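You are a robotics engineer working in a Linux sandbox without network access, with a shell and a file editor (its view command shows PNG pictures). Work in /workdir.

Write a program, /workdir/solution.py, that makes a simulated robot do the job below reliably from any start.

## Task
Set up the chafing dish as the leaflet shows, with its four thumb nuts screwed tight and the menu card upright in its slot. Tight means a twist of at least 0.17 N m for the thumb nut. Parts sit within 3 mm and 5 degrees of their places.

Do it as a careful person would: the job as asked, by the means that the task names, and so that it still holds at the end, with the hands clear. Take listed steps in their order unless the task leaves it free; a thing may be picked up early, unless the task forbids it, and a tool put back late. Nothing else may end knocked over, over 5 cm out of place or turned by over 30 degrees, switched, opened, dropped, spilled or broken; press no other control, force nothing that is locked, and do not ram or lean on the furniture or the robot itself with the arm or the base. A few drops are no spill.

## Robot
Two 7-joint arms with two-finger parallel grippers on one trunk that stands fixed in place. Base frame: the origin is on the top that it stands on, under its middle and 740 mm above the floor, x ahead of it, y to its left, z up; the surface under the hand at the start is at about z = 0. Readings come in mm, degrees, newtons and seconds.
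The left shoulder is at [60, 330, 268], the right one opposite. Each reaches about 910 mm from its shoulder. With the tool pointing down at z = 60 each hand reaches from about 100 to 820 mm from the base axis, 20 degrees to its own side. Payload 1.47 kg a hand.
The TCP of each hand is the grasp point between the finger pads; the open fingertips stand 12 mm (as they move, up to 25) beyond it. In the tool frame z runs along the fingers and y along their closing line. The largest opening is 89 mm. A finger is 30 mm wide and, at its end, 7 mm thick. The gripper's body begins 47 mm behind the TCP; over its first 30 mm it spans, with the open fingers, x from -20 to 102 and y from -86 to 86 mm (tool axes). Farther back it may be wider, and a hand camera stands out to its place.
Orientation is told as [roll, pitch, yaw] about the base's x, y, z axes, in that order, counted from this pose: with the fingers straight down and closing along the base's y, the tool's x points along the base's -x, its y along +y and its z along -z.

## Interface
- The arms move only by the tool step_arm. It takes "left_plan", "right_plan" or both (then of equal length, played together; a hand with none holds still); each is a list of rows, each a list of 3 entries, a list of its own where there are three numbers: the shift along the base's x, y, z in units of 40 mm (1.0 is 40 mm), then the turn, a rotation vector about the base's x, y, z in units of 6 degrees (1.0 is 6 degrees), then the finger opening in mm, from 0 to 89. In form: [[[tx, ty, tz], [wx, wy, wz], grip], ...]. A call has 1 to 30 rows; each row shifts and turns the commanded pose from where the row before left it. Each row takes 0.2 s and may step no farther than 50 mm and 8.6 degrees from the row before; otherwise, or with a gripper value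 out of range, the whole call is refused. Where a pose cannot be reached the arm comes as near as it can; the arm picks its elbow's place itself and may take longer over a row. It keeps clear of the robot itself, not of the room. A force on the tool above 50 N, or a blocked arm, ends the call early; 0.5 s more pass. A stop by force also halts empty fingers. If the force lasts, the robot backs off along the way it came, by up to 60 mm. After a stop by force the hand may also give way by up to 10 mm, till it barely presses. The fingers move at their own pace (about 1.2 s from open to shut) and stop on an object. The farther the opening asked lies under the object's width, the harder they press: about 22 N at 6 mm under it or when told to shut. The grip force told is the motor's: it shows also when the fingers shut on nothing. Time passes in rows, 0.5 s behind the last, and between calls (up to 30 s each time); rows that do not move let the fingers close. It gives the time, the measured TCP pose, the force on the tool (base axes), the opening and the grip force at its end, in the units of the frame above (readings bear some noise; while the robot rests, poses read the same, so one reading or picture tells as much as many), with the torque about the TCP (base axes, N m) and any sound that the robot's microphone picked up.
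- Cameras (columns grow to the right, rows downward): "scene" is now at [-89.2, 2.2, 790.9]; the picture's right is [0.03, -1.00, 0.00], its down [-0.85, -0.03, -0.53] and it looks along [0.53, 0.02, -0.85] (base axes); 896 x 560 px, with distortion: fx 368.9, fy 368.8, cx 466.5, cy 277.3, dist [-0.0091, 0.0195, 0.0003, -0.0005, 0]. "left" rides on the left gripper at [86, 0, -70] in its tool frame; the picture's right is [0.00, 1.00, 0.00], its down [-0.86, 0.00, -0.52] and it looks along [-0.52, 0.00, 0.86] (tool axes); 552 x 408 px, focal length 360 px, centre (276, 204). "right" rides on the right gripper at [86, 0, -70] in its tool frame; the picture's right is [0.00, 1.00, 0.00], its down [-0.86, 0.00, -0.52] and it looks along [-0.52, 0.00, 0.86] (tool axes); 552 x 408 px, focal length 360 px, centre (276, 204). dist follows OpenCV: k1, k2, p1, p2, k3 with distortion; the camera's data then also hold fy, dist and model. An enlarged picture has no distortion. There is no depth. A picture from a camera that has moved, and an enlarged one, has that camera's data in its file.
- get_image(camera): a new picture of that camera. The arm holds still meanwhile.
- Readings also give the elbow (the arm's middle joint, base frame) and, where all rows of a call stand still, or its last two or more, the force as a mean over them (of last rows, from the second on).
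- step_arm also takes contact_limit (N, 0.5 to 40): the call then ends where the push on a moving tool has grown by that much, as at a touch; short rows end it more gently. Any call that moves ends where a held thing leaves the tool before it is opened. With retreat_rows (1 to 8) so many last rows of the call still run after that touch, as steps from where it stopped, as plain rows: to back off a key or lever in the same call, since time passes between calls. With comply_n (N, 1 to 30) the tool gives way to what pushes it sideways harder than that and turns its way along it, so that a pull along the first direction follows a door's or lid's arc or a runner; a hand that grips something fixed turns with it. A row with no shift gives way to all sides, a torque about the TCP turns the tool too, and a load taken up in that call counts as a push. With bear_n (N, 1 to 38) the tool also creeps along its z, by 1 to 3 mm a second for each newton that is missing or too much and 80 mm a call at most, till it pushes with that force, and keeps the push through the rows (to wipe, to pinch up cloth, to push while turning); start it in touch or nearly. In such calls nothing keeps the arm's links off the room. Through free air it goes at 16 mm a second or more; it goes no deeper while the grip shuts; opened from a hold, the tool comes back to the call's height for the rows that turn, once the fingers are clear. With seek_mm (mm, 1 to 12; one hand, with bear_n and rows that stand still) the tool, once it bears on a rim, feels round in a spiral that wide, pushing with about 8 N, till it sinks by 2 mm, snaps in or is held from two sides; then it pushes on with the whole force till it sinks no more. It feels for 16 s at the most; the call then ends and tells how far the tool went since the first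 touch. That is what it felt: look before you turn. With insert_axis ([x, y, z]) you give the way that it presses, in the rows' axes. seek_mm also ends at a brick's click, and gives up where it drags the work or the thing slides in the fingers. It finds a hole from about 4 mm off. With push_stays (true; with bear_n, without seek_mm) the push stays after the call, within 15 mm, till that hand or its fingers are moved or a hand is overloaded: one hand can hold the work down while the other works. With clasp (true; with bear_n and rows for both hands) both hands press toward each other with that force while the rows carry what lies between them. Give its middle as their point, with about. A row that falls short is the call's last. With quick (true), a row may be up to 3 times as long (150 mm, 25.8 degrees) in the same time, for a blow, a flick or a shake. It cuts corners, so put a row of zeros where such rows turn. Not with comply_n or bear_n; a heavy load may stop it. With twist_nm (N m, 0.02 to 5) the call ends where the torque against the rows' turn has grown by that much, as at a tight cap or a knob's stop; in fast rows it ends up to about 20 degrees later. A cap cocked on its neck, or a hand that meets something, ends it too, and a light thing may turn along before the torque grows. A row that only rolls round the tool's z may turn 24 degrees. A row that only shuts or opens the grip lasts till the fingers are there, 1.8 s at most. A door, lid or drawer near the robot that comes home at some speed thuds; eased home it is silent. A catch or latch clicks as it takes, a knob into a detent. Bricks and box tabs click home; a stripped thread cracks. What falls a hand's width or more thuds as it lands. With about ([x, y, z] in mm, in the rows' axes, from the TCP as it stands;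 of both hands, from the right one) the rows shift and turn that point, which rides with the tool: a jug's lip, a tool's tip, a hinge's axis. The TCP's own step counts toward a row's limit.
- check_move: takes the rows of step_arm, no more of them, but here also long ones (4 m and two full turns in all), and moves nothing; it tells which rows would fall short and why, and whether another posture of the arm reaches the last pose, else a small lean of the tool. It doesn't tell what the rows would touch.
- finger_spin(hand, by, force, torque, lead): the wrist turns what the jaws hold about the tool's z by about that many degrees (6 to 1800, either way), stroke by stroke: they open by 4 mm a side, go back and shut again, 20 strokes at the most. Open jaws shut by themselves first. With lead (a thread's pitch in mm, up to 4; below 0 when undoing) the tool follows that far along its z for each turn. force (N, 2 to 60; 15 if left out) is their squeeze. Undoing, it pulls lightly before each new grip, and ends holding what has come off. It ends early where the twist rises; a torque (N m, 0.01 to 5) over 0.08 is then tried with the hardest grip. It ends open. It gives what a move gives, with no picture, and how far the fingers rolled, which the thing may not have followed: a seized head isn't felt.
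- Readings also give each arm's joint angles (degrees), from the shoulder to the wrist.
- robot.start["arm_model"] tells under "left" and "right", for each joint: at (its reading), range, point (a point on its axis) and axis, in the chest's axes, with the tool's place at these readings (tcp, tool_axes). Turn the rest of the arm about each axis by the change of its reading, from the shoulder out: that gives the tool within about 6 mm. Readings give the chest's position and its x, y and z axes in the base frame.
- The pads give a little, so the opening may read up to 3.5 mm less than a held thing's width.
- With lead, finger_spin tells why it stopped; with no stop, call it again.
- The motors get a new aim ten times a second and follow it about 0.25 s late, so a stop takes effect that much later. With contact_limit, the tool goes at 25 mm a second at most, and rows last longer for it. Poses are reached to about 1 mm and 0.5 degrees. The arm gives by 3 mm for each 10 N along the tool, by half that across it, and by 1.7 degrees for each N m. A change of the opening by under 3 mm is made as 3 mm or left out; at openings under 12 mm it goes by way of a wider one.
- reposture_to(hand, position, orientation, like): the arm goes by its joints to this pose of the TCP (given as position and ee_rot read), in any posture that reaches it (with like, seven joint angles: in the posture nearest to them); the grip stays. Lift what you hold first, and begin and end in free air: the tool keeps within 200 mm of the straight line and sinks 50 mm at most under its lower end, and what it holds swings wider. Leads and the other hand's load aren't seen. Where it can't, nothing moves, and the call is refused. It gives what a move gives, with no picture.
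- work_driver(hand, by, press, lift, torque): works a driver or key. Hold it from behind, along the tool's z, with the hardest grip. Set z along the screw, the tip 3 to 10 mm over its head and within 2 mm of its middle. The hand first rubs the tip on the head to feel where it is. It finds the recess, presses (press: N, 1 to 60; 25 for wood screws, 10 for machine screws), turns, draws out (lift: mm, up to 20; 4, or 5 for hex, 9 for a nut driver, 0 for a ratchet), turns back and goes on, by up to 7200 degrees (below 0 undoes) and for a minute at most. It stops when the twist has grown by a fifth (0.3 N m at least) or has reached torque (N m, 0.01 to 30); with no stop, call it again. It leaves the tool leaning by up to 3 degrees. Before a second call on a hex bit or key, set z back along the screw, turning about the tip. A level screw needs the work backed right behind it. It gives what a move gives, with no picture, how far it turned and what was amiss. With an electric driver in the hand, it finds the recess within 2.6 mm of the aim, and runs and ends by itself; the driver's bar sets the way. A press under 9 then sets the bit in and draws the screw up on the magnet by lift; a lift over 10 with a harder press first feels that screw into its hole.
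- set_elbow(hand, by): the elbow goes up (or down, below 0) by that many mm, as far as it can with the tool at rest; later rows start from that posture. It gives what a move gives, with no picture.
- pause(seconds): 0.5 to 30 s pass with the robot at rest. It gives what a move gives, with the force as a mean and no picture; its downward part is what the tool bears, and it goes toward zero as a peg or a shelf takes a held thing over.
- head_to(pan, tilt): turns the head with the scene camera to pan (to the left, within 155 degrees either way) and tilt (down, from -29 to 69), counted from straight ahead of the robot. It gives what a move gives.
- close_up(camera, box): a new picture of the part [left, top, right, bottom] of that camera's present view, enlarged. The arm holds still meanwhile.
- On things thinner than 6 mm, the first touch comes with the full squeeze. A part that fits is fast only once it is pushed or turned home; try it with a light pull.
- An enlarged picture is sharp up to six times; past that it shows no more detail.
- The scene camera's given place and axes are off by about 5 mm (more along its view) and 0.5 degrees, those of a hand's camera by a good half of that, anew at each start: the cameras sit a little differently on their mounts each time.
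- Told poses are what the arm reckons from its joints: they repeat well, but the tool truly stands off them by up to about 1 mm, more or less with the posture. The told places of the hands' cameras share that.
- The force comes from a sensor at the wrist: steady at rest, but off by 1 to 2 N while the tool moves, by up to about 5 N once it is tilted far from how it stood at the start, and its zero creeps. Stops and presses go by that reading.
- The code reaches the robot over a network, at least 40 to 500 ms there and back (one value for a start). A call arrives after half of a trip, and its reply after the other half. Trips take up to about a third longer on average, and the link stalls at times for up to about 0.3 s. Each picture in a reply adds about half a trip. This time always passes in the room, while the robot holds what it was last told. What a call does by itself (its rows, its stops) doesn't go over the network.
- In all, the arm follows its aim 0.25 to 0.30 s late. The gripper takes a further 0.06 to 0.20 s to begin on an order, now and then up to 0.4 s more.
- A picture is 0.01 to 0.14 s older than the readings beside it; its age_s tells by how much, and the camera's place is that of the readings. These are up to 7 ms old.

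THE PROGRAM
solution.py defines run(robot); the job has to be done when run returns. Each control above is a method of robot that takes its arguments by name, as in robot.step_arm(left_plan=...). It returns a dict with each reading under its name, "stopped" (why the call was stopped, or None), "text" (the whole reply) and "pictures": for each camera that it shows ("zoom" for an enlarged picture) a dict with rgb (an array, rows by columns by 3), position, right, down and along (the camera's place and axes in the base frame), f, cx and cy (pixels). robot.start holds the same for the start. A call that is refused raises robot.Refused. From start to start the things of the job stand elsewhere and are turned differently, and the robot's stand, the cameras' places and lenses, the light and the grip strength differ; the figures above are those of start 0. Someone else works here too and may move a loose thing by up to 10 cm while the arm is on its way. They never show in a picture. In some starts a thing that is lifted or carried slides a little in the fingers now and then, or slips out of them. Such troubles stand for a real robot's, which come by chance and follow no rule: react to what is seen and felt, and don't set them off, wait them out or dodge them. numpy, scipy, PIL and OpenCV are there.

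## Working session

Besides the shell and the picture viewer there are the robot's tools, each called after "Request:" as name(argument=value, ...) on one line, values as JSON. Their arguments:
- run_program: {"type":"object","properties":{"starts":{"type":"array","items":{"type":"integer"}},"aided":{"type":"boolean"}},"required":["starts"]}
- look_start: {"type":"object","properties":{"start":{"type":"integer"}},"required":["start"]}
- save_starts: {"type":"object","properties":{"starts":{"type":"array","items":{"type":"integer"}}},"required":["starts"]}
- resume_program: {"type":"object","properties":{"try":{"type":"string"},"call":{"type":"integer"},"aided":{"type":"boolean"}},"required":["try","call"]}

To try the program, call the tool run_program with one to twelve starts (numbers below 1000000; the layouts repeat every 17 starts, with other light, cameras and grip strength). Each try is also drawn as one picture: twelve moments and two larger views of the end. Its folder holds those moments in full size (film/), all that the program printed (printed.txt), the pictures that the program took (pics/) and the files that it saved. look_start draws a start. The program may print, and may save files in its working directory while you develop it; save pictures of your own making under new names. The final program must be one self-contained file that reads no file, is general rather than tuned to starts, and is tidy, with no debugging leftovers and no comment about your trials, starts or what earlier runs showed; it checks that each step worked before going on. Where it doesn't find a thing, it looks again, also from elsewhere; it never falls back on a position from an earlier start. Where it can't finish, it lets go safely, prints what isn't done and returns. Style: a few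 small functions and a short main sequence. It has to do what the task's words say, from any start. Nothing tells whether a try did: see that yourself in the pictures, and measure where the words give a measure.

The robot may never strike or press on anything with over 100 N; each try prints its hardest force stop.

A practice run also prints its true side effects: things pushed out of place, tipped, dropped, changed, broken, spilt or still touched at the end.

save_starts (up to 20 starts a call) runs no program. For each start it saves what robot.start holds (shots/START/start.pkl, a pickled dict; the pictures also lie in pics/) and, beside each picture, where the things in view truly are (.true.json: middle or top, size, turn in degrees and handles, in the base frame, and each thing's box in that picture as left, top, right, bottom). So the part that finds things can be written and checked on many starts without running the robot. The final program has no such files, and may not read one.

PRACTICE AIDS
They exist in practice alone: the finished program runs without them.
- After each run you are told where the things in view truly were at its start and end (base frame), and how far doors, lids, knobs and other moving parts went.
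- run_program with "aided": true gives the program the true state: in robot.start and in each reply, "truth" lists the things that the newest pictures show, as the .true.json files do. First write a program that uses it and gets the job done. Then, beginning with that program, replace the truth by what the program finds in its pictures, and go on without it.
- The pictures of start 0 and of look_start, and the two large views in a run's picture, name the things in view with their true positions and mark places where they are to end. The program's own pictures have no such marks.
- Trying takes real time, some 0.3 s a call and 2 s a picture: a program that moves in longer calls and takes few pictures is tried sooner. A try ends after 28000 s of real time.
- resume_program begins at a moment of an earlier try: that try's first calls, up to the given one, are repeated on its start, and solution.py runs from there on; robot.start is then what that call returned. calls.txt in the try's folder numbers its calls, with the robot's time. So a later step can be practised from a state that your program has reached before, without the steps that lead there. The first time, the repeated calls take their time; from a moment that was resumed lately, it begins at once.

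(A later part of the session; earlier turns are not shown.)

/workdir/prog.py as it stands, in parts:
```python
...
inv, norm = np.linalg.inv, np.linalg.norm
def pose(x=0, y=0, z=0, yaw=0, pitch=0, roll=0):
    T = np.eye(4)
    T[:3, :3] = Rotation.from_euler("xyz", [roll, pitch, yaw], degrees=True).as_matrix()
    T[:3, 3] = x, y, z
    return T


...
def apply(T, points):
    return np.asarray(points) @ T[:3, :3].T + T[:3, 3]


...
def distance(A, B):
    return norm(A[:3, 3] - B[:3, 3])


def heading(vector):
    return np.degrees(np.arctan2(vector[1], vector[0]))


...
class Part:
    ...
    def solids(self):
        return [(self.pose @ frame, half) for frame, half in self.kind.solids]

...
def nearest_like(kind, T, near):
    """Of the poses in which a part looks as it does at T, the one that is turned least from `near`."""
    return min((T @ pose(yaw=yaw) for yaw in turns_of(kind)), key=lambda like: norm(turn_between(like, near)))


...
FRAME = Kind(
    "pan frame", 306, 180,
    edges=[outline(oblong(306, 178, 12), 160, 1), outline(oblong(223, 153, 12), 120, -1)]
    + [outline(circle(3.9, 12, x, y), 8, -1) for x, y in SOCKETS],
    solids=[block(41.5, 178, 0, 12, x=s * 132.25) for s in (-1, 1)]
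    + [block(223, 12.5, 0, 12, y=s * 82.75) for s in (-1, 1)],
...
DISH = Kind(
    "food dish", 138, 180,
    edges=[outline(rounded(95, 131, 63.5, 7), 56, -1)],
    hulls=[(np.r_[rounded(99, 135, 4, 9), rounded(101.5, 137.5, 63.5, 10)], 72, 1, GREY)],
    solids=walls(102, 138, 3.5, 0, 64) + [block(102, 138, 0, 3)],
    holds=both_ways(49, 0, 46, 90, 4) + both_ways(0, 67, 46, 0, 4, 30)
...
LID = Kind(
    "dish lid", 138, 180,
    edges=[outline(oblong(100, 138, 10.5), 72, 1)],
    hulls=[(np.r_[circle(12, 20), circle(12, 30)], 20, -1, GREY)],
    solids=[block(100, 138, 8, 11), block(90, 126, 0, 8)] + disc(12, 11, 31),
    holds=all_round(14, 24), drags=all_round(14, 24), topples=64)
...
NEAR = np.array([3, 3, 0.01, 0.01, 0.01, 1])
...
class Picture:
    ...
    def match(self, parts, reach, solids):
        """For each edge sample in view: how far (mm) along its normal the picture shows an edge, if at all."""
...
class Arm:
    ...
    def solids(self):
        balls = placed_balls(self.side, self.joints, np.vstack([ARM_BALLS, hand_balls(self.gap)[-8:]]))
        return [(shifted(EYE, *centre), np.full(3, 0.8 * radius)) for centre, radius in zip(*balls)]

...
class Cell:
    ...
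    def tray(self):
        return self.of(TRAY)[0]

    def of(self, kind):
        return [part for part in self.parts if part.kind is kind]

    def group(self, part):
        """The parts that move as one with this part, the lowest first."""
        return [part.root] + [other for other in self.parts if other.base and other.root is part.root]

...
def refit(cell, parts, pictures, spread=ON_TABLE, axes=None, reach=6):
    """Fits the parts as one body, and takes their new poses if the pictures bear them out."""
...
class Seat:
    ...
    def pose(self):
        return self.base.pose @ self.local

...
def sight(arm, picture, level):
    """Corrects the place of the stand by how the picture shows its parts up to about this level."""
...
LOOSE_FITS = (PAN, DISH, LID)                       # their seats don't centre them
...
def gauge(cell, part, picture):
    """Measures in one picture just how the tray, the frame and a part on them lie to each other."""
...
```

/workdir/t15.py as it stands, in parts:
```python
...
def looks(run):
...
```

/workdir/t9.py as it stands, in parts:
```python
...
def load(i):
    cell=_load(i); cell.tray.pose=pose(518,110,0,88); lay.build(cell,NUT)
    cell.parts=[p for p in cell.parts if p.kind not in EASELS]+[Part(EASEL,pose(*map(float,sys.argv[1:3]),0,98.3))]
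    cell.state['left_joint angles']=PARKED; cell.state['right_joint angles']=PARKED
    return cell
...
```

```bash
cd /workdir && cat src/i_job.py; cat t15.py
```

```text
# ---------------------------------------------------------------- the job

def steps(cell):
    """The seats of each of the leaflet's steps, in its order."""
    tray, frame, pan = cell.tray, cell.of(FRAME)[0], cell.of(PAN)[0]
    yield [Seat(CAN, tray, pose(x, 0, 12), 12, 6) for x in (-55, 55)]
    yield [Seat(LEG, tray, pose(x, y, 12), 22, 5) for x, y in SOCKETS]
    yield [Seat(FRAME, tray, pose(z=112), 21, 7)]
    yield [Seat(NUT, frame, pose(x, y, 12), 9, 7.5) for x, y in SOCKETS]
    yield [Seat(PAN, frame, pose(z=-31), 43, 12)]
    yield [Seat(DISH, pan, pose(x, 0, 4), 66, 11) for x in (-53, 53)]
    yield [Seat(LID, pan, inv(pan.pose) @ dish.pose @ pose(z=56.5), 8, 3.5) for dish in cell.of(DISH)]
    yield [Seat(CARD, tray, SLOT, 12, 2)]


def open_seats(cell):
    """The seats that are not yet filled, in the leaflet's order and the farthest first."""
    for seats in steps(cell):
        for seat in sorted(seats, key=lambda seat: -norm(seat.pose[:2, 3])):
            if not any(part.base is seat.base and distance(part.pose, seat.pose) < 10 for part in cell.of(seat.kind)):
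                yield seat


def persist(cell, step, *arguments):
    """Does a step, starting afresh after each mishap; tells whether it got done."""
    for _ in range(7):
        try:
            clear_hands(cell)
            review(cell)
            step(cell, *arguments)
            return True
        except Trouble as trouble:
            print(f"Trying again: {trouble}")
    return False


def fill(cell, seat):
    if not persist(cell, {NUT: put_nut, CARD: put_card}.get(seat.kind, put_part), seat):
        raise Trouble(f"the {seat.kind.name} doesn't get into its place")


def put_back_easel(cell):
    """Slides the easel back to where it first stood if something has shoved it away."""
    for easel, first in product(cell.of(EASEL), cell.spots):
        way = (first.pose - easel.pose)[:2, 3]
        if first.kind is EASEL and norm(way) > 45:
            persist(cell, ease, easel, [way, 0.7 * way], lambda: distance(easel.pose, first.pose))


def run(robot):
    cell = Cell(robot)
    try:
        get_ready(cell)
        persist(cell, set_tray)
        while seat := next(open_seats(cell), None):
            fill(cell, seat)
            put_back_easel(cell)
    except Trouble as trouble:
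        print(f"Giving up: {trouble}")
        left = [seat.kind for seat in open_seats(cell)] if cell.spots else [CAN, LEG, FRAME, NUT, PAN, DISH, LID, CARD]
        print("Not in place:", ", ".join(kind.name for kind in left))
    with suppress(Trouble):
        clear_hands(cell)
"""measures pan, dishes and lids in the inspection pictures of a pure run"""
import rp,dev,pl,lay,glob,json,sys,re
import prog as P
from prog import *
from t12 import letters,place
def looks(run):
    c0=rp.ready(run); k=int(run.split('start')[1])%17; F=pl.pics(run); L=letters(run)
    ns=[m.start()+1 for m in re.finditer('rPH',L) if m.start()>L.rindex('f')]
    cell=lay.load(k); cell.mount,cell.head=c0.mount,c0.head; cell.tray.pose=c0.tray.pose
    while len(cell.of(NUT))<4: cell.parts.append(Part(NUT,EYE))
    lay.build(cell,DISH); stand=cell.group(cell.tray); arm=cell.arms[0]; part=cell.of(PAN)[0]; last=ns[0]
    f=max((fit_from(pose(*y*cell.tray.pose[:2,1]),stand,[Picture(rp.data(F[ns[0]]))],ON_TABLE,None,[],6) for y in (0,38)),key=QUALITY); move_all(stand,f.move)
    for n in ns:
        if 'PPH' in L[last:n]:
            seat=next(open_seats(cell))
            if seat.kind is CARD: break
            part=loose_parts(cell,seat.kind)[0]; part.pose,part.base=seat.pose,seat.base
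        last=n; d=rp.data(F[n]); place(arm,d,50)
        pic=max((Picture(d,a.mount,arm.fingers) for a in c0.arms),key=lambda p:fit(cell.group(cell.tray),[p],NEAR,reach=3).quality)
        yield n,cell,arm,part,pic,Picture(rp.data(F[n+1]),cell.mount)
def rel(cell,p):
    T=inv(cell.tray.pose)@p.pose; return f'{p.kind.name.split()[-1]}({T[0,3]-53*round(T[0,3]/53):4.1f} {T[1,3]:4.1f} {(heading(T[:3,0])+90)%180-90:4.1f})'
if __name__=='__main__':
  for run in sys.argv[1:]:
    for n,cell,arm,part,pic,head in looks(run):
        sight(arm,pic,part.pose[2,3]); 
        for p in cell.group(cell.tray):
            if p.kind in LOOSE_FITS and (p is part or p.kind is not DISH or not any(l.base and distance(l.pose,p.pose)<60 for l in cell.of(LID))): refit(cell,[p],[pic],NEAR,reach=3)
        gauge(cell,part,pic)
        print(n,part.kind.name[-4:],*[rel(cell,p) for p in cell.group(cell.tray) if p.kind in (FRAME,)+LOOSE_FITS])
```

```bash
cd /workdir && cat src/c_vision.py | sed -n 1,260p; cat rp.py rp2.py pl.py | head -120
```

```text
# ---------------------------------------------------------------- seeing

ON_TABLE = np.array([30, 30, 0.01, 0.01, 0.01, 15])
NEAR = np.array([3, 3, 0.01, 0.01, 0.01, 1])
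STILL = NEAR / 3
ROUGH = np.array([30, 30, 4, 0.5, 0.5, 15])
ANY_WAY = np.array([15, 15, 15, 10, 10, 10])
FIXED = np.full(6, 1e-4)
QUALITY = attrgetter("quality")


def blocked(points, eye, solids):
    """Which points are hidden from the eye by these boxes."""
    if not solids:
        return np.zeros(len(points), bool)
    frames, half = np.array([s[0] for s in solids]), np.array([s[1] for s in solids])[..., None] - 0.6
    back = frames[:, :3, :3].transpose(0, 2, 1)
    start, ray = back @ (points.T - frames[:, :3, 3:]), back @ (eye - points).T + 1e-9
    a, b = (-half - start) / ray, (half - start) / ray
    enter, leave = np.minimum(a, b).max(1), np.maximum(a, b).min(1)
    return ((enter < leave) & (enter > 0) & (enter < 1)).any(0)


class Picture:
    """An undistorted picture, as a grey and a yellowness channel, with its camera."""

    def __init__(self, data, mount=EYE, fingers=()):
        self.told = from_axes(data["right"], data["down"], data["along"], data["position"])
        self.pose = self.told @ mount
        self.f, self.centre = data["f"], np.array([data["cx"], data["cy"]])
        self.fingers = list(fingers)
        rgb = data["rgb"].astype("f")
        smooth = cv2.GaussianBlur(rgb, (0, 0), 1)
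        warm, blue = smooth[..., :2].mean(2), smooth[..., 2]
        self.channels = np.array([rgb.mean(2), (warm - blue) / (warm + blue + 12)])
        self.size = np.array(rgb.shape[1::-1])

    def project(self, points):
        local = (points - self.pose[:3, 3]) @ self.pose[:3, :3]
        return local[..., :2] / np.maximum(local[..., 2:], 1) * self.f + self.centre

    def scale(self, points):
        """Pixels to the mm at these points."""
        return self.f / np.maximum((points - self.pose[:3, 3]) @ self.pose[:3, 2], 1)

    def sightline(self, pixel, levels):
        """The points at these levels that show at the pixel."""
        ray = self.pose[:3, :3] @ np.r_[(pixel - self.centre) / self.f, 1]
        return self.pose[:3, 3] + np.outer((levels - self.pose[2, 3]) / ray[2], ray)

    def inside(self, pixels, rim=4):
        return ((pixels > rim) & (pixels < self.size - rim)).all(-1)

    def values(self, channel, points):
        pixels = (self.project(points) - 0.5).astype("f")[None]
        return cv2.remap(self.channels[channel], pixels, None, cv2.INTER_LINEAR, borderMode=cv2.BORDER_REPLICATE)[0]

    def tint(self, part):
        """The yellowness of the picture where the part's middle is."""
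        return np.median(self.values(YELLOW, (part.corners + 2 * part.corners.mean(0)) / 3))

    def faces(self, points, normals, share, solids):
        """Which points of a surface are in view and turned to the camera by at least this cosine."""
        views = self.pose[:3, 3] - points
        turned = (views * normals).sum(1) > share * norm(views, axis=1) * norm(normals, axis=1)
        return turned & ~blocked(points, self.pose[:3, 3], self.fingers + solids)

    def edges(self, parts, solids=()):
        """The parts' unhidden edge samples: points, pixels, inward normals in the picture, signs, channels."""
        eye, samples = self.pose[:3, 3], []
        for part in parts:
            T, rows = part.pose, np.vstack(part.kind.edges or [np.zeros((0, 8))])
            rows = [rows[~blocked(apply(T, rows[:, :3]), eye, part.solids)]]
            for corners, count, sign, channel in part.kind.hulls:
                order = cv2.convexHull(self.project(apply(T, corners)).astype("f"), clockwise=True, returnPoints=False)
                rows.append(outline(corners[order.ravel()], count, sign, channel))
            rows = np.vstack(rows)
            rows[:, :3], rows[:, 3:6] = apply(T, rows[:, :3]), rows[:, 3:6] @ T[:3, :3].T
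            rows[:, 6] *= np.where((T[2, 3] > 6) & (rows[:, 7] == GREY), 0.25, 1)
            others = [solid for other in parts if other is not part for solid in other.solids]
            samples.append(rows[~blocked(rows[:, :3], eye, self.fingers + list(solids) + others)])
        rows = np.vstack(samples)
        pixels = self.project(rows[:, :3])
        along = self.project(rows[:, :3] + rows[:, 3:6]) - pixels
        normals = along[:, ::-1] * [1, -1] / (norm(along, axis=1)[:, None] + 1e-9)
        return rows[:, :3], pixels, normals, rows[:, 6], rows[:, 7].astype(int)

    def match(self, parts, reach, solids):
        """For each edge sample in view: how far (mm) along its normal the picture shows an edge, if at all."""
        sample = self.edges(parts, solids)
        points, pixels, normals, signs, channels = [a[self.inside(sample[1])] for a in sample]
        if not len(points):
            return points, normals, np.zeros(0), np.zeros(0, bool)
        scale = self.scale(points)
        span = np.clip(reach * scale, 2, 45)[:, None]
        steps = np.arange(-int(span.max() + 3), int(span.max() + 3) + 0.1, 0.5)
        sideways = normals[:, ::-1] * [-1, 1]
        profile = np.zeros((len(points), len(steps)))
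        for aside, channel in product((-3, -1.5, 0, 1.5, 3), set(channels)):
            grid = (pixels + aside * sideways - 0.5)[:, None] + steps[:, None] * normals[:, None]
            values = cv2.remap(self.channels[channel], grid.astype("f"), None, cv2.INTER_LINEAR,
                               borderMode=cv2.BORDER_REPLICATE)
            profile += values * (channels == channel)[:, None] / 5
        slope = 2 * gaussian_filter1d(profile, 1.6, axis=1, order=1)
        slope = slope * signs[:, None] + abs(slope) * (1 - abs(signs[:, None]))
        strength = slope / np.where(channels[:, None] == GREY, 0.03 * (profile + 25), 0.008)
        peak = (slope >= np.roll(slope, 1, 1)) & (slope >= np.roll(slope, -1, 1)) & (abs(steps) <= span)
        merit = peak * (strength > 1) * np.sqrt(np.maximum(slope, 0)) * np.exp(-(steps / span) ** 2)
        i, k = np.arange(len(points)), merit.argmax(1).clip(1, len(steps) - 2)
        before, at, after = slope[i, k - 1], slope[i, k], slope[i, k + 1]
        offset = steps[k] + 0.25 * (before - after) / np.minimum(before - 2 * at + after, -1e-9)
        return points, normals, offset / scale, merit[i, k] > 0

    def direction_maps(self, slack, ignored=()):
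        """Edge strength within `slack` pixels, for each channel: 16 directions, then 16 of either sign."""
        maps = []
        for image, floor in ((np.log(self.channels[GREY] + 15), 0.035), (self.channels[YELLOW], 0.02)):
            gy, gx = np.gradient(cv2.GaussianBlur(image, (0, 0), max(0.8, slack / 3)))
            size = np.hypot(gx, gy) + 1e-9
            weight = size ** 2 / (size ** 2 + (floor / max(1, slack / 3)) ** 2)
            kernel = np.ones((2 * round(slack) + 1,) * 2, "u1")
            signed = []
            for a in np.arange(16) * np.pi / 8:
                facing = ((gx * float(np.cos(a)) + gy * float(np.sin(a))) / size - 0.7).clip(0) / 0.3
                near = cv2.dilate((255 * facing * weight).astype("u1"), kernel)
                signed.append(cv2.blur(near, kernel.shape))
            maps += signed + [np.maximum(signed[k], signed[k - 8]) for k in range(16)]
        blind = np.pad(np.zeros(self.size[::-1] - 2, "u1"), 1, constant_values=1)
        for corners in ignored:
            cv2.fillConvexPoly(blind, cv2.convexHull(self.project(corners).astype("i4")), 1)
        return np.where(blind, np.uint8(60), maps)


@dataclass
class Fit:
    move: np.ndarray
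    quality: float                                  # the share of the edge samples in view that the pictures show
    count: int
    mount: np.ndarray


def share_shown(hits, ways):
    """The share of the edge samples that are hits; less if those that face some one way are mostly misses."""
    shares = np.linalg.solve(ways.T @ ways + 3 * np.eye(2), ways.T * hits @ ways + 1.2 * np.eye(2))
    return min(hits.sum() / (len(hits) + 3), 1.6 * np.linalg.eigvals(shares).real.min())


def fit(parts, pictures, spread=ON_TABLE, axes=None, solids=(), reach=6, mount_spread=FIXED):
    """The move, of about `spread` along and about `axes`, that lays the parts' edges on the pictures' edges."""
    axes = pose(*parts[0].pose[:3, 3]) if axes is None else axes
    move, mount = EYE, inv(pictures[0].told) @ pictures[0].pose
    prior, x = 1.0 / np.r_[spread, mount_spread] ** 2, np.zeros(12)
    if not parts[0].kind.period and lean(parts[0].pose) < 45:
        prior[5] = 1e6
    for span in np.geomspace(reach, parts[0].kind.vague, 7):
        rows, misses, hits, ways = [], [], [], []
        for picture in pictures:
            points, normals, offset, found = picture.match([p.moved(move) for p in parts], span, solids)
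            hits.append(found & (abs(offset) < np.maximum(0.7 * span, 1.1 / picture.scale(points))))
            seen = apply(inv(picture.pose), points)
            pull = np.c_[normals, -(normals * seen[:, :2]).sum(1) / seen[:, 2]]
            push = pull @ picture.pose[:3, :3].T @ axes[:3, :3]
            arm = apply(inv(axes), points) - x[:3]
            ways.append(push[:, :2] / (norm(push[:, :2], axis=1)[:, None] + 1e-9))
            rows.append(np.c_[push, np.radians(np.cross(arm, push)), -pull, -np.radians(np.cross(seen, pull))][found])
            misses.append(offset[found])
        J, miss, step = np.vstack(rows), np.concatenate(misses), np.zeros(12)
        for softness in (1, 0.5, 0.3, 0.3):
            weight = 2 / (1 + ((miss - J @ step) / (softness * span)) ** 2) ** 2
            step = np.linalg.solve(J.T * weight @ J + np.diag(prior), J.T @ (weight * miss) - prior * x)
        x += step
        move = axes @ from_twist(x[:6]) @ inv(axes)
        if mount_spread is not FIXED:
            for picture in pictures:
                picture.pose = picture.told @ mount @ from_twist(x[6:])
    hits, ways = np.concatenate(hits), np.vstack(ways)
    return Fit(move, share_shown(hits, ways), len(hits), mount @ from_twist(x[6:]))


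def fit_from(start, parts, *arguments):
    """The fit that begins at this move."""
    found = fit([part.moved(start) for part in parts], *arguments)
    return replace(found, move=found.move @ start)


def best_fit(best, parts, starts, enough, *arguments):
    """The best of a first fit and those begun at these moves, which are tried until one is good enough."""
    for start in starts:
        if best.quality < enough:
            best = max(best, fit_from(start, parts, *arguments), key=QUALITY)
    return best


def likeness(picture, maps, parts, shifts):
    """How well the picture's edges suit the parts, for each of the shifts."""
    points, _, normals, signs, channels = [a[::1 + len(a) // 80] for a in picture.edges(parts)]
    way = np.round(np.arctan2(normals[:, 1], normals[:, 0]) * 8 / np.pi + 8 * (signs < 0)).astype(int) % 16
    seen, moves = apply(inv(picture.pose), points).astype("f"), (shifts @ picture.pose[:3, :3]).astype("f")
    x, y, z = seen.T[:, None] + moves.T[..., None]
    u, v = [(a / z.clip(1) * picture.f + int(centre)).clip(0, int(size) - 1).astype(int)
            for a, centre, size in zip((x, y), picture.centre, picture.size)]
    return maps[32 * channels + 16 * (abs(signs) < 1) + way, v, u].sum(1) / (len(points) + 3)


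def search(parts, picture, area, count, ignored=()):
    """The likeliest places for a group of parts, given at the origin, within area = (x0, x1, y0, y1)."""
    kind = parts[0].kind
    step = np.clip(kind.size / 25, 2, 10)
    middle = np.array([np.mean(area[:2]), np.mean(area[2:]), 0])
    maps = picture.direction_maps(np.clip(0.6 * step * picture.scale(middle), 1, 9), ignored)
    period = kind.period if lean(parts[0].pose) < 1 else 360
    tile = np.arange(-15, 16) * step
    shifts = np.array(list(product(tile, tile, [0])))
    found, best = [], []
    for x, y in product(*[np.arange(low + tile[-1], high + tile[-1], 31 * step) for low, high in (area[:2], area[2:])]):
        if picture.inside(picture.project(apply(pose(x, y), tile[-1] * oblong(2, 2, 0))), -60).any():
            for yaw in np.arange(0, period or 1, np.degrees(2 * step / kind.size)):
                score = likeness(picture, maps, [part.moved(pose(x, y, 0, yaw)) for part in parts], shifts)
                found += [(score[i], x + shifts[i, 0], y + shifts[i, 1], yaw) for i in np.argsort(score)[:-40:-1]]
    for _, x, y, yaw in sorted(found, reverse=True)[:3000]:
        if len(best) < count and all(np.hypot(x - a, y - b) > step + 10 or 4 < abs(yaw - c) < period - 4
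                                     for a, b, c in best):
            best.append((x, y, yaw))
    return [pose(x, y, 0, yaw) @ twin for x, y, yaw in best for twin in [EYE] + kind.twins]


def attitudes(kind):
    """Turns that cover the ways in which a fallen part may lie."""
    step = np.clip(1500 / kind.span, 8, 20)
    for tilt in np.linspace(0, kind.topples, round(kind.topples / step) + 1):
        spins = kind.period if kind.topples < 90 or not tilt else 0
        for towards in np.linspace(0, 360, int(360 * np.sin(np.radians(tilt)) / step) + 1, endpoint=False):
            for spin in np.arange(0, spins or 1, step):
                yield pose(yaw=towards, pitch=tilt) @ pose(yaw=spin)


def search_anyhow(kind, pictures, point, count=16):
    """The likeliest poses of a part that lies anyhow on the first picture's line of sight to the point."""
    first, step, centred = pictures[0], max(2.2, kind.span / 30), pose(*-kind.box[0])
    along = first.sightline(first.project(point), np.arange(5, 190, 0.8 * step)) - point
    across = step * np.array(list(product(range(-10, 11), repeat=2))) @ first.pose[:3, :2].T
    maps = [picture.direction_maps(np.clip(0.8 * step * picture.scale(point), 1, 12)) for picture in pictures]
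    parts = [Part(kind, pose(*point) @ turn @ centred) for turn in attitudes(kind)]
    rough = [(likeness(first, maps[0], [part], across), part) for part in parts]
    found, best = [], []
    for score, part in sorted(rough, key=lambda pair: -pair[0].max())[:1200]:
        shifts = (across[np.argsort(score)[-10:], None] + along).reshape(-1, 3)
        score = sum(likeness(picture, one, [part], shifts) for picture, one in zip(pictures, maps))
        score *= part.corners[:, 2].min() + shifts[:, 2] > -1.5 * step
        found.append((score.max(), shifted(part.pose, *shifts[score.argmax()])))
    for _, T in sorted(found, key=lambda pair: -pair[0])[:20 * count]:
        corners = Part(kind, T).corners
        if len(best) < count and all(abs(corners - Part(kind, other).corners).max() > 2.5 * step for other in best):
            best.append(T)
    return [T @ twin for T in best for twin in [EYE] + kind.twins]


def tumbled(kind, T):
    """Poses of a small part that has its middle as at T, but lies in other ways."""
    middle, ahead = Part(kind, T).middle, heading(T[:3, 2])
"""replays get_ready of a pure run on its recorded pictures"""
import dev,fake,pl,lay,json,sys,pickle,os
import prog as P
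from prog import *
dev.SAVE[0]=False
def data(f):
    d=json.load(open(f[:-3]+'json')); d['rgb']=cv2.imread(f)[:,:,::-1].copy(); return d
class Replay(fake.Fake):
    def __init__(s,cell,run): super().__init__(cell); s.queue=list(pl.pics(run).items()); s.width=0
    def head_to(s,**k): return {}
    def get_image(s,camera): return {'pictures':{'scene':data(s.queue.pop(0)[1])}}
    def close_up(s,camera,box):
        while True:
            n,f=s.queue.pop(0); d=data(f)
            if (d['position'][2]>700)==(camera=='scene'): break
            print('   skip',n)
        dev.N[0]=n; return {'pictures':{'zoom':d}}
def ready(run,fresh=False):
    f=f'runs/{run}/ready.pkl'; k=int(run.split('start')[1])
    cell=lay.load(k%17)
    if fresh or not os.path.exists(f):
        cell.parts=[]; cell.robot=Replay(cell,run)
        P.get_ready(cell)
        pickle.dump((dev.pack(cell.parts),cell.mount,[a.mount for a in cell.arms],cell.head),open(f,'wb'))
    parts,cell.mount,m,cell.head=pickle.load(open(f,'rb')); cell.parts=dev.unpack(parts)
    for a,x in zip(cell.arms,m): a.mount=x
    return cell
if __name__=='__main__':
    dev.log=lambda *a:print(*a) if os.environ.get('V') else None
    for run in sys.argv[1:]:
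        try:
            cell=ready(run,True); print(run,dev.N[0],dev.fmt(cell.tray.pose),dev.fmt(cell.of(RACK)[0].pose),[dev.fmt(a.mount) for a in cell.arms],flush=True)
        except Exception as e: print(run,'EXC',repr(e))
import rp,dev,sys,prog as P
dev.log=lambda *a:None
_c=P.complete
def complete(cell,kinds):
    if kinds==[P.TRAY]:
        kit=dict(P.KIT); P.lacking.__defaults__=({P.TRAY:1},)
        try: _c(cell,kinds)
        finally: P.lacking.__defaults__=(kit,)
P.complete=complete
import builtins; rp.print=lambda *a:None
for run in sys.argv[1:]:
    try:
        cell=rp.ready(run,True); print(run,dev.N[0],dev.fmt(cell.tray.pose),flush=True)
    except Exception as e: print(run,'EXC',repr(e))
"""pictures of a pure run"""
import glob,os,json,cv2,numpy as np
import prog as P
def pics(run):
    calls=[l.split() for l in open(f'runs/{run}/calls.txt')]; pc=[int(c[0]) for c in calls if c[-1] in('close_up','get_image')]
    fs=sorted((f for f in glob.glob(f'runs/{run}/pics/*.png') if '/000_' not in f),key=lambda f:int(os.path.basename(f).split('_')[0])); return dict(zip(pc,fs))
def pic(run,n):
    f=pics(run)[n]; d=json.load(open(f[:-3]+'json')); d['rgb']=cv2.imread(f)[:,:,::-1].copy(); return P.Picture(d,P.EYE,[])
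```

```bash
cd /workdir && export OMP_NUM_THREADS=1 && cat > t23.py <<'EOF'
"""edge residuals (outward +) by group in the gauge pictures of pure runs"""
import t15,sys,collections,dev
from prog import *
dev.log=lambda *a:None
R=collections.defaultdict(list)
for run in sys.argv[1:]:
  try:
    for n,cell,arm,part,pic,head in t15.looks(run):
        sight(arm,pic,part.pose[2,3])
        for p in cell.group(cell.tray):
            if p.kind in LOOSE_FITS and (p is part or p.kind is not DISH or not any(l.base and distance(l.pose,p.pose)<60 for l in cell.of(LID))): refit(cell,[p],[pic],NEAR,reach=3)
        gauge(cell,part,pic)
        eye=apply(inv(cell.tray.pose),pic.pose[:3,3]); out=[]
        for p in [cell.tray]+cell.of(FRAME)+[part]:
            pts,nor,off,found=pic.match([p],2.5,cell.solids(but=[p]))
            loc=apply(inv(cell.tray.pose),pts)
            own=apply(inv(pose(*p.pose[:3,3])@nearest_like(p.kind,pose(0,0,0,heading(p.pose[:3,0])),pose(0,0,0,heading(cell.tray.pose[:3,0])))),pts)
            for ax in (0,1):
                for v,c in collections.Counter(np.round(own[found][:,ax],1)).items():
                    m=found&(np.round(own[:,ax],1)==v)
                    if c>=5: R[p.kind.name,'xy'[ax],v].append((-np.median(off[m]),c)); out.append(f'{p.kind.name[-4:]} {"xy"[ax]}{v:.0f}:{-np.median(off[m]):.1f}({c})') if p is cell.tray else 0
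        print(run[-3:],n,part.kind.name[-4:],eye.round(),*out,flush=True)
  except Exception as e: print(run,'EXC',repr(e))
for k,v in sorted(R.items()):
    v=np.array(v); print(*k,len(v),f'{v[:,0].mean():.2f}±{v[:,0].std():.2f} n={v[:,1].mean():.0f}')
EOF
time python t23.py 054_start28{2,4,5,6,8,9} 054_start29{0,1,2,3}
```

```text
282 528  pan [-24. -75. 414.] tray y-112:0.0(44) tray y-108:-0.7(9) tray y-96:0.2(8)
282 559 dish [-73. -64. 366.] tray y-112:0.0(44) tray y-108:-0.7(9)
282 591 dish [ 33. -63. 367.] tray y-112:0.0(40) tray y-108:-0.8(8)
282 621  lid [-75. -63. 407.] tray y-112:0.0(44) tray y-108:-0.8(9)
282 651  lid [ 35. -63. 407.] tray y-112:0.0(44) tray y-108:-0.8(9)
284 513  pan [  8. -77. 420.] tray y-112:0.0(44) tray y-108:-0.9(9) tray y-96:1.0(8)
284 543 dish [-45. -65. 373.] tray y-112:0.0(44) tray y-108:-0.9(9)
284 575 dish [ 65. -67. 366.] tray y-112:0.0(44) tray y-108:-1.0(9)
284 608  lid [-79. -61. 414.] tray y-112:0.0(44) tray y-108:-1.0(9)
284 639  lid [ 28. -60. 415.] tray y-112:0.0(37) tray y-108:-1.2(8)
285 497  pan [  9. -80. 416.] tray y-112:0.0(44) tray y-108:-0.5(9) tray y-96:0.5(8)
285 527 dish [ 60. -66. 370.] tray y-112:0.0(44) tray y-108:-0.5(9)
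285 579 dish [-48. -67. 370.] tray y-112:-0.0(44) tray y-108:-0.6(9)
285 598 dish [ 58. -66. 369.] tray y-112:0.0(44) tray y-108:-0.6(9)
285 612 dish [ 23. -60. 370.] tray y-112:0.0(34) tray y-108:-0.7(8)
285 646  lid [ 60. -66. 410.] tray y-112:0.0(44) tray y-108:-0.6(9) tray y-96:-1.0(6)
285 677  lid [-82. -60. 410.] tray y-112:0.0(44) tray y-108:-0.8(9)
286 545  pan [-15. -77. 413.] tray y-112:0.0(44) tray y-108:-0.9(9) tray y-96:0.5(8)
286 582 dish [-65. -66. 367.] tray y-112:0.0(44) tray y-108:-1.0(9)
054_start286 EXC Refusal("close_up was refused: 'R' object has no attribute 'close_up'")
288 564  pan [-39. -68. 367.] tray y-112:0.0(44) tray y-108:-0.0(9)
288 600 dish [ 65. -64. 363.] tray y-112:0.0(44) tray y-108:-0.2(9)
288 636 dish [-41. -68. 408.] tray y-112:-0.0(44) tray y-108:0.0(9)
288 652 dish [-76. -66. 407.] tray y-112:-0.1(44) tray y-108:0.1(9)
288 684  lid [ 31. -67. 407.] tray y-112:0.0(42) tray y-108:-0.1(8)
288 700  lid [ 67. -68. 408.] tray y-112:0.0(44) tray y-108:-0.1(9)
288 717  lid [-74. -66. 407.] tray y-112:-0.0(44) tray y-108:0.1(9)
288 731  lid [-73. -67. 407.] tray y-112:-0.0(44) tray y-108:0.1(9)
289 496  pan [-23. -73. 412.] tray y-112:-0.0(44) tray y-108:-0.8(9) tray y-96:-0.3(8)
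289 529 dish [-73. -62. 366.] tray y-112:-0.0(44) tray y-108:-0.8(9)
289 561 dish [ 66. -63. 365.] tray y-112:0.0(44) tray y-108:-0.9(9)
289 578 dish [-73. -62. 366.] tray y-112:-0.0(44) tray y-108:-0.8(9)
289 613  lid [-74. -59. 405.] tray y-112:0.0(44) tray y-108:-0.9(9)
289 642  lid [ 28. -66. 413.] tray y-112:0.0(44) tray y-108:-1.0(9)
054_start290 EXC Refusal("close_up was refused: 'R' object has no attribute 'close_up'")
291 546  pan [-25. -74. 414.] tray y-112:0.0(44) tray y-108:-1.0(9) tray y-96:0.9(8)
291 563  pan [-25. -76. 413.] tray y-112:0.0(44) tray y-108:-1.0(9) tray y-96:1.1(8)
291 594 dish [-75. -62. 367.] tray y-112:-0.0(44) tray y-108:-1.1(9)
291 625 dish [ 32. -63. 366.] tray y-112:0.0(41) tray y-108:-1.1(8)
291 639 dish [ 31. -63. 367.] tray y-112:-0.0(41) tray y-108:-1.1(8)
291 669  lid [-39. -64. 407.] tray y-112:0.0(44) tray y-108:-1.2(9)
291 702  lid [ 33. -63. 407.] tray y-112:0.0(44) tray y-108:-1.2(9)
292 650  pan [-16. -75. 414.] tray y-112:0.0(44) tray y-108:-1.1(9) tray y-96:1.3(8)
292 680 dish [-100.  -47.  374.] tray y-112:0.0(44) tray y-108:-0.6(9)
292 711 dish [ 37. -65. 374.] tray y-112:0.0(44) tray y-108:-1.1(9) tray y-96:-1.3(8)
292 746  lid [-67. -62. 409.] tray y-112:0.0(44) tray y-108:-1.3(9)
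292 776  lid [ 43. -64. 408.] tray y-112:-0.0(44) tray y-108:-1.3(9) tray y-96:-0.7(8)
293 507  pan [-28. -78. 422.] tray y-112:0.0(44) tray y-108:-0.5(9) tray y-96:0.7(8)
293 536 dish [-77. -66. 377.] tray y-112:0.0(44) tray y-108:-0.5(9)
293 570 dish [ 68. -62. 364.] tray y-112:0.0(44) tray y-108:-0.4(9)
293 591 dish [-42. -69. 377.] tray y-112:0.0(44) tray y-108:-0.6(9) tray y-96:-1.2(8)
293 623  lid [-77. -65. 416.] tray y-112:0.0(44) tray y-108:-0.6(9) tray y-96:-1.2(7)
293 637  lid [-78. -66. 416.] tray y-112:0.0(44) tray y-108:-0.5(9) tray y-96:-1.0(8)
293 667  lid [ 27. -66. 416.] tray y-112:0.0(43) tray y-108:-0.8(9) tray y-96:-1.0(8)
293 681  lid [ 27. -65. 416.] tray y-112:0.0(43) tray y-108:-0.8(9) tray y-96:-1.1(8)
burner tray y -112.0 53 0.00±0.02 n=43
burner tray y -108.4 53 -0.72±0.38 n=9
burner tray y -95.6 17 -0.15±0.92 n=8
dish lid x -50.0 20 -0.14±0.25 n=18
dish lid x 50.0 20 -0.19±0.45 n=21
dish lid y -69.0 20 0.05±0.21 n=15
dish lid y 69.0 19 -0.14±0.63 n=12
food dish x -50.7 19 0.19±0.16 n=11
food dish x -50.6 9 0.19±0.24 n=6
food dish x -47.5 23 0.31±0.32 n=8
food dish x -47.4 20 0.17±0.29 n=7
food dish x 47.4 21 0.38±0.34 n=7
food dish x 47.5 19 0.35±0.33 n=7
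food dish x 49.4 1 -0.03±0.00 n=11
food dish x 49.5 1 -0.03±0.00 n=5
food dish x 50.6 12 0.13±0.28 n=6
food dish x 50.7 20 0.40±0.36 n=10
food dish y -68.7 23 0.23±0.34 n=8
food dish y -68.6 16 0.16±0.25 n=6
food dish y -65.5 13 0.26±0.80 n=6
food dish y -65.4 10 0.57±0.51 n=6
food dish y 65.5 1 -0.06±0.00 n=6
food dish y 68.6 7 0.30±0.19 n=5
food dish y 68.7 18 0.24±0.23 n=8
pan frame x -153.0 41 0.71±0.89 n=21
pan frame x 153.0 47 0.60±0.74 n=16
pan frame y -89.0 53 0.10±0.22 n=47
pan frame y 89.0 53 0.87±0.26 n=30
water pan x -118.0 10 -0.02±0.65 n=8
water pan x -107.7 10 0.04±0.14 n=12
water pan x -107.6 8 0.06±0.18 n=8
water pan x 107.6 3 0.16±0.43 n=7
water pan x 107.7 10 -0.22±0.30 n=9
water pan x 118.0 3 -0.03±0.14 n=12
water pan y -83.0 8 0.13±0.26 n=32
water pan y -72.7 10 -0.11±0.53 n=19
water pan y -72.6 10 -0.12±0.53 n=11
water pan y 72.6 6 -0.59±0.42 n=6
water pan y 72.7 9 -0.48±0.65 n=17
water pan y 83.0 9 0.25±0.46 n=9
real	0m36.039s
user	0m34.566s
sys	0m0.184s
```

```bash
cd /workdir; cat runs/054_start287/printed.txt | head; ls runs | grep -E "start(15|32|49|66|83|100|117|134|151|168|185|202|219|236|253|270|287)$"; ls shots | tr '\n' ' '; ls runs/054_start287/pics | head -40
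```

```text
Giving up: the cameras can't be calibrated on the burner tray
Not in place: fuel can, leg, pan frame, thumb nut, water pan, food dish, dish lid, menu card
005_start15
005_start32
008_start15
029_start117
033_start15
037_start15
038_start15
041_start15
045_start236
047_start253
051_start270
054_start287
0 1 10 11 12 13 14 15 16 2 3 4 5 6 7 8 9 000_left.json
000_left.png
000_right.json
000_right.png
000_scene.json
000_scene.png
004_scene.json
004_scene.png
013_zoom.json
013_zoom.png
014_zoom.json
014_zoom.png
016_zoom.json
016_zoom.png
018_zoom.json
018_zoom.png
019_zoom.json
019_zoom.png
020_zoom.json
020_zoom.png
022_zoom.json
022_zoom.png
025_zoom.json
025_zoom.png
032_zoom.json
032_zoom.png
034_zoom.json
034_zoom.png
038_zoom.json
038_zoom.png
039_zoom.json
039_zoom.png
043_zoom.json
043_zoom.png
045_zoom.json
045_zoom.png
049_zoom.json
049_zoom.png
055_zoom.json
055_zoom.png
```

Request:
look_start(start=15)

```text
time: 0.0
left_position: [371.3, 126.2, 302.9]
left_ee_rot: [0.0, -0.1, -0.1]
left_force: [0.0, 0.0, 0.0]
left_wrist_torque: [0.0, 0.0, 0.0]
left_finger_gap: 88.9
left_finger_force: 0.1
left_joint angles: [43.3, -21.1, -8.5, 125.4, -3.2, 75.5, -143.9]
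left_elbow: [24.0, 375.0, 560.0]
right_position: [416.5, -201.3, 313.3]
right_ee_rot: [0.0, 0.0, 0.0]
right_force: [0.0, 0.0, 0.0]
right_wrist_torque: [0.0, 0.0, 0.0]
right_finger_gap: 88.9
right_finger_force: 0.0
right_joint angles: [65.4, -25.5, -37.0, 122.0, -15.3, 79.2, -145.9]
right_elbow: [52.1, -423.1, 551.0]
chest position: [-0.0, 0.1, 267.9]
chest axes: [[1.0, 0.0, 0.0], [0.0, 1.0, 0.0], [0.0, 0.0, 1.0]]
head pan, tilt: [-1.9, 59.9]
pictures: runs/055_start15/pics/000_scene.png, runs/055_start15/pics/000_right.png, runs/055_start15/pics/000_left.png
```

View /workdir/runs/055_start15/pics/000_scene.png

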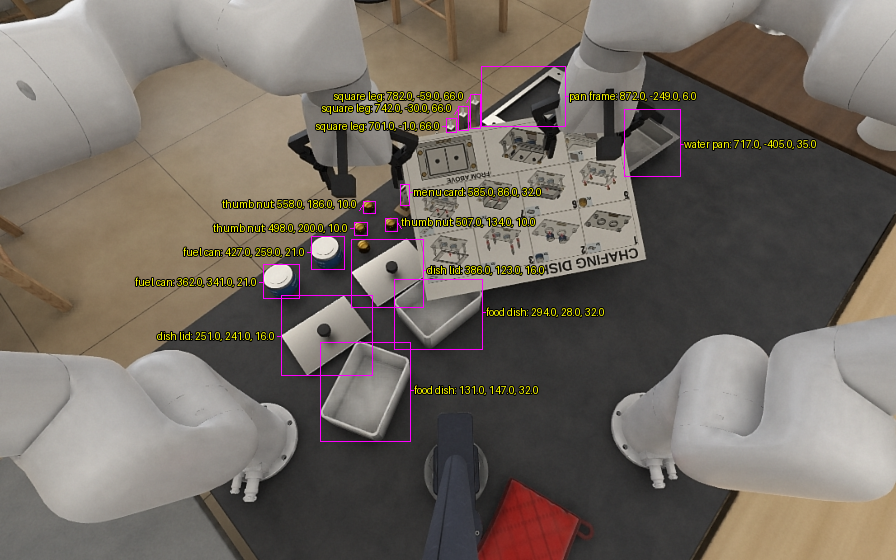

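```bash
cd /workdir; for r in 033 037 038 041; do echo == $r; head -c 600 runs/${r}_start15/printed.txt; wc -l runs/${r}_start15/calls.txt; done; python - <<'EOF'
import json
for k in (15,14):
    d=json.load(open(f'/workdir/shots/{k}/pics/000_scene.true.json'))
    for t in (d if isinstance(d,list) else d.get('things',d)): print(t)
EOF
```

```text
== 033
== 037
== 038
== 041
{'name': 'burner tray', 'centre': [545.0, -101.0, 17.0], 'size': [310.0, 202.0, 34.0], 'yaw': 133.0, 'tilt': 0, 'foot_top_z': [0.0, 34.0]}
{'name': 'square leg', 'centre': [782.0, -59.0, 66.0], 'size': [16.0, 16.0, 121.0], 'yaw': 144.0, 'tilt': 0, 'foot_top_z': [5.0, 126.0], 'box': [470, 94, 480, 128]}
{'name': 'square leg', 'centre': [742.0, -30.0, 66.0], 'size': [16.0, 16.0, 121.0], 'yaw': 144.0, 'tilt': 0, 'foot_top_z': [5.0, 126.0], 'box': [458, 106, 468, 130]}
{'name': 'square leg', 'centre': [701.0, -1.0, 66.0], 'size': [16.0, 16.0, 121.0], 'yaw': 144.0, 'tilt': 0, 'foot_top_z': [5.0, 126.0], 'box': [446, 118, 456, 132]}
{'name': 'fuel can', 'centre': [427.0, 259.0, 21.0], 'size': [58.0, 58.0, 42.0], 'yaw': 123.0, 'tilt': 0, 'foot_top_z': [0.0, 42.0], 'box': [311, 236, 344, 269]}
{'name': 'fuel can', 'centre': [362.0, 341.0, 21.0], 'size': [58.0, 58.0, 42.0], 'yaw': 120.0, 'tilt': 0, 'foot_top_z': [0.0, 42.0], 'box': [263, 264, 299, 298]}
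{'name': 'pan frame', 'centre': [872.0, -249.0, 6.0], 'size': [306.0, 178.0, 12.0], 'yaw': 136.0, 'tilt': 0, 'foot_top_z': [0.0, 12.0], 'box': [481, 66, 565, 126]}
{'name': 'water pan', 'centre': [717.0, -405.0, 35.0], 'size': [236.0, 166.0, 70.0], 'yaw': 127.0, 'tilt': 0, 'foot_top_z': [0.0, 70.0], 'box': [624, 109, 680, 176]}
{'name': 'food dish', 'centre': [294.0, 28.0, 32.0], 'size': [102.0, 138.0, 64.0], 'yaw': -140.0, 'tilt': 0, 'foot_top_z': [0.0, 64.0], 'box': [394, 279, 482, 349]}
{'name': 'dish lid', 'centre': [386.0, 123.0, 16.0], 'size': [100.0, 138.0, 31.0], 'yaw': -143.0, 'tilt': 0, 'foot_top_z': [0.0, 31.0], 'box': [351, 239, 423, 307]}
{'name': 'food dish', 'centre': [131.0, 147.0, 32.0], 'size': [102.0, 138.0, 64.0], 'yaw': -111.0, 'tilt': 0, 'foot_top_z': [0.0, 64.0], 'box': [320, 342, 410, 441]}
{'name': 'dish lid', 'centre': [251.0, 241.0, 16.0], 'size': [100.0, 138.0, 31.0], 'yaw': -143.0, 'tilt': 0, 'foot_top_z': [0.0, 31.0], 'box': [281, 295, 372, 375]}
{'name': 'menu card', 'centre': [585.0, 86.0, 32.0], 'size': [70.0, 4.0, 55.0], 'yaw': 144.0, 'tilt': 9, 'foot_top_z': [5.0, 60.0], 'box': [400, 184, 409, 205]}
{'name': 'thumb nut', 'centre': [558.0, 186.0, 10.0], 'size': [25.0, 25.0, 20.0], 'yaw': 126.0, 'tilt': 0, 'foot_top_z': [0.0, 20.0], 'box': [363, 201, 375, 213]}
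{'name': 'thumb nut', 'centre': [498.0, 200.0, 10.0], 'size': [25.0, 25.0, 20.0], 'yaw': 141.0, 'tilt': 0, 'foot_top_z': [0.0, 20.0], 'box': [354, 222, 367, 235]}
{'name': 'thumb nut', 'centre': [507.0, 134.0, 10.0], 'size': [25.0, 25.0, 20.0], 'yaw': 103.0, 'tilt': 0, 'foot_top_z': [0.0, 20.0], 'box': [385, 218, 397, 231]}
{'name': 'burner tray', 'centre': [537.0, -117.0, 17.0], 'size': [310.0, 202.0, 34.0], 'yaw': 131.0, 'tilt': 0, 'foot_top_z': [0.0, 34.0], 'box': [437, 185, 564, 289]}
{'name': 'square leg', 'centre': [742.0, -69.0, 66.0], 'size': [16.0, 16.0, 121.0], 'yaw': 128.0, 'tilt': 0, 'foot_top_z': [5.0, 126.0], 'box': [479, 147, 487, 179]}
{'name': 'square leg', 'centre': [711.0, -30.0, 66.0], 'size': [16.0, 16.0, 121.0], 'yaw': 128.0, 'tilt': 0, 'foot_top_z': [5.0, 126.0], 'box': [466, 155, 474, 187]}
{'name': 'square leg', 'centre': [680.0, 10.0, 66.0], 'size': [16.0, 16.0, 121.0], 'yaw': 128.0, 'tilt': 0, 'foot_top_z': [5.0, 126.0], 'box': [452, 163, 460, 195]}
{'name': 'square leg', 'centre': [650.0, 49.0, 66.0], 'size': [16.0, 16.0, 121.0], 'yaw': 128.0, 'tilt': 0, 'foot_top_z': [5.0, 126.0], 'box': [437, 171, 446, 203]}
{'name': 'fuel can', 'centre': [422.0, 282.0, 21.0], 'size': [58.0, 58.0, 42.0], 'yaw': 137.0, 'tilt': 0, 'foot_top_z': [0.0, 42.0], 'box': [336, 255, 364, 282]}
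{'name': 'fuel can', 'centre': [344.0, 365.0, 21.0], 'size': [58.0, 58.0, 42.0], 'yaw': 129.0, 'tilt': 0, 'foot_top_z': [0.0, 42.0], 'box': [296, 283, 326, 311]}
{'name': 'pan frame', 'centre': [900.0, -285.0, 6.0], 'size': [306.0, 178.0, 12.0], 'yaw': 135.0, 'tilt': 0, 'foot_top_z': [0.0, 12.0], 'box': [495, 112, 555, 181]}
{'name': 'water pan', 'centre': [709.0, -410.0, 35.0], 'size': [236.0, 166.0, 70.0], 'yaw': 142.0, 'tilt': 0, 'foot_top_z': [0.0, 70.0], 'box': [555, 144, 643, 206]}
{'name': 'food dish', 'centre': [317.0, 17.0, 32.0], 'size': [102.0, 138.0, 64.0], 'yaw': -137.0, 'tilt': 0, 'foot_top_z': [0.0, 64.0], 'box': [419, 265, 490, 336]}
{'name': 'dish lid', 'centre': [385.0, 97.0, 16.0], 'size': [100.0, 138.0, 31.0], 'yaw': -135.0, 'tilt': 0, 'foot_top_z': [0.0, 31.0], 'box': [390, 255, 450, 312]}
{'name': 'food dish', 'centre': [177.0, 133.0, 32.0], 'size': [102.0, 138.0, 64.0], 'yaw': -130.0, 'tilt': 0, 'foot_top_z': [0.0, 64.0], 'box': [361, 319, 438, 400]}
{'name': 'dish lid', 'centre': [282.0, 240.0, 16.0], 'size': [100.0, 138.0, 31.0], 'yaw': -126.0, 'tilt': 0, 'foot_top_z': [0.0, 31.0], 'box': [325, 289, 396, 356]}
{'name': 'menu card', 'centre': [591.0, 124.0, 33.0], 'size': [70.0, 4.0, 55.0], 'yaw': 128.0, 'tilt': 0, 'foot_top_z': [5.0, 60.0], 'box': [403, 201, 426, 224]}
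{'name': 'thumb nut', 'centre': [523.0, 189.0, 10.0], 'size': [25.0, 25.0, 20.0], 'yaw': 137.0, 'tilt': 0, 'foot_top_z': [0.0, 20.0], 'box': [386, 234, 396, 245]}
{'name': 'thumb nut', 'centre': [505.0, 233.0, 10.0], 'size': [25.0, 25.0, 20.0], 'yaw': 131.0, 'tilt': 0, 'foot_top_z': [0.0, 20.0], 'box': [369, 240, 379, 251]}head: cannot open 'runs/033_start15/printed.txt' for reading: No such file or directory
wc: runs/033_start15/calls.txt: No such file or directory
head: cannot open 'runs/037_start15/printed.txt' for reading: No such file or directory
wc: runs/037_start15/calls.txt: No such file or directory
head: cannot open 'runs/038_start15/printed.txt' for reading: No such file or directory
wc: runs/038_start15/calls.txt: No such file or directory
head: cannot open 'runs/041_start15/printed.txt' for reading: No such file or directory
wc: runs/041_start15/calls.txt: No such file or directory
```

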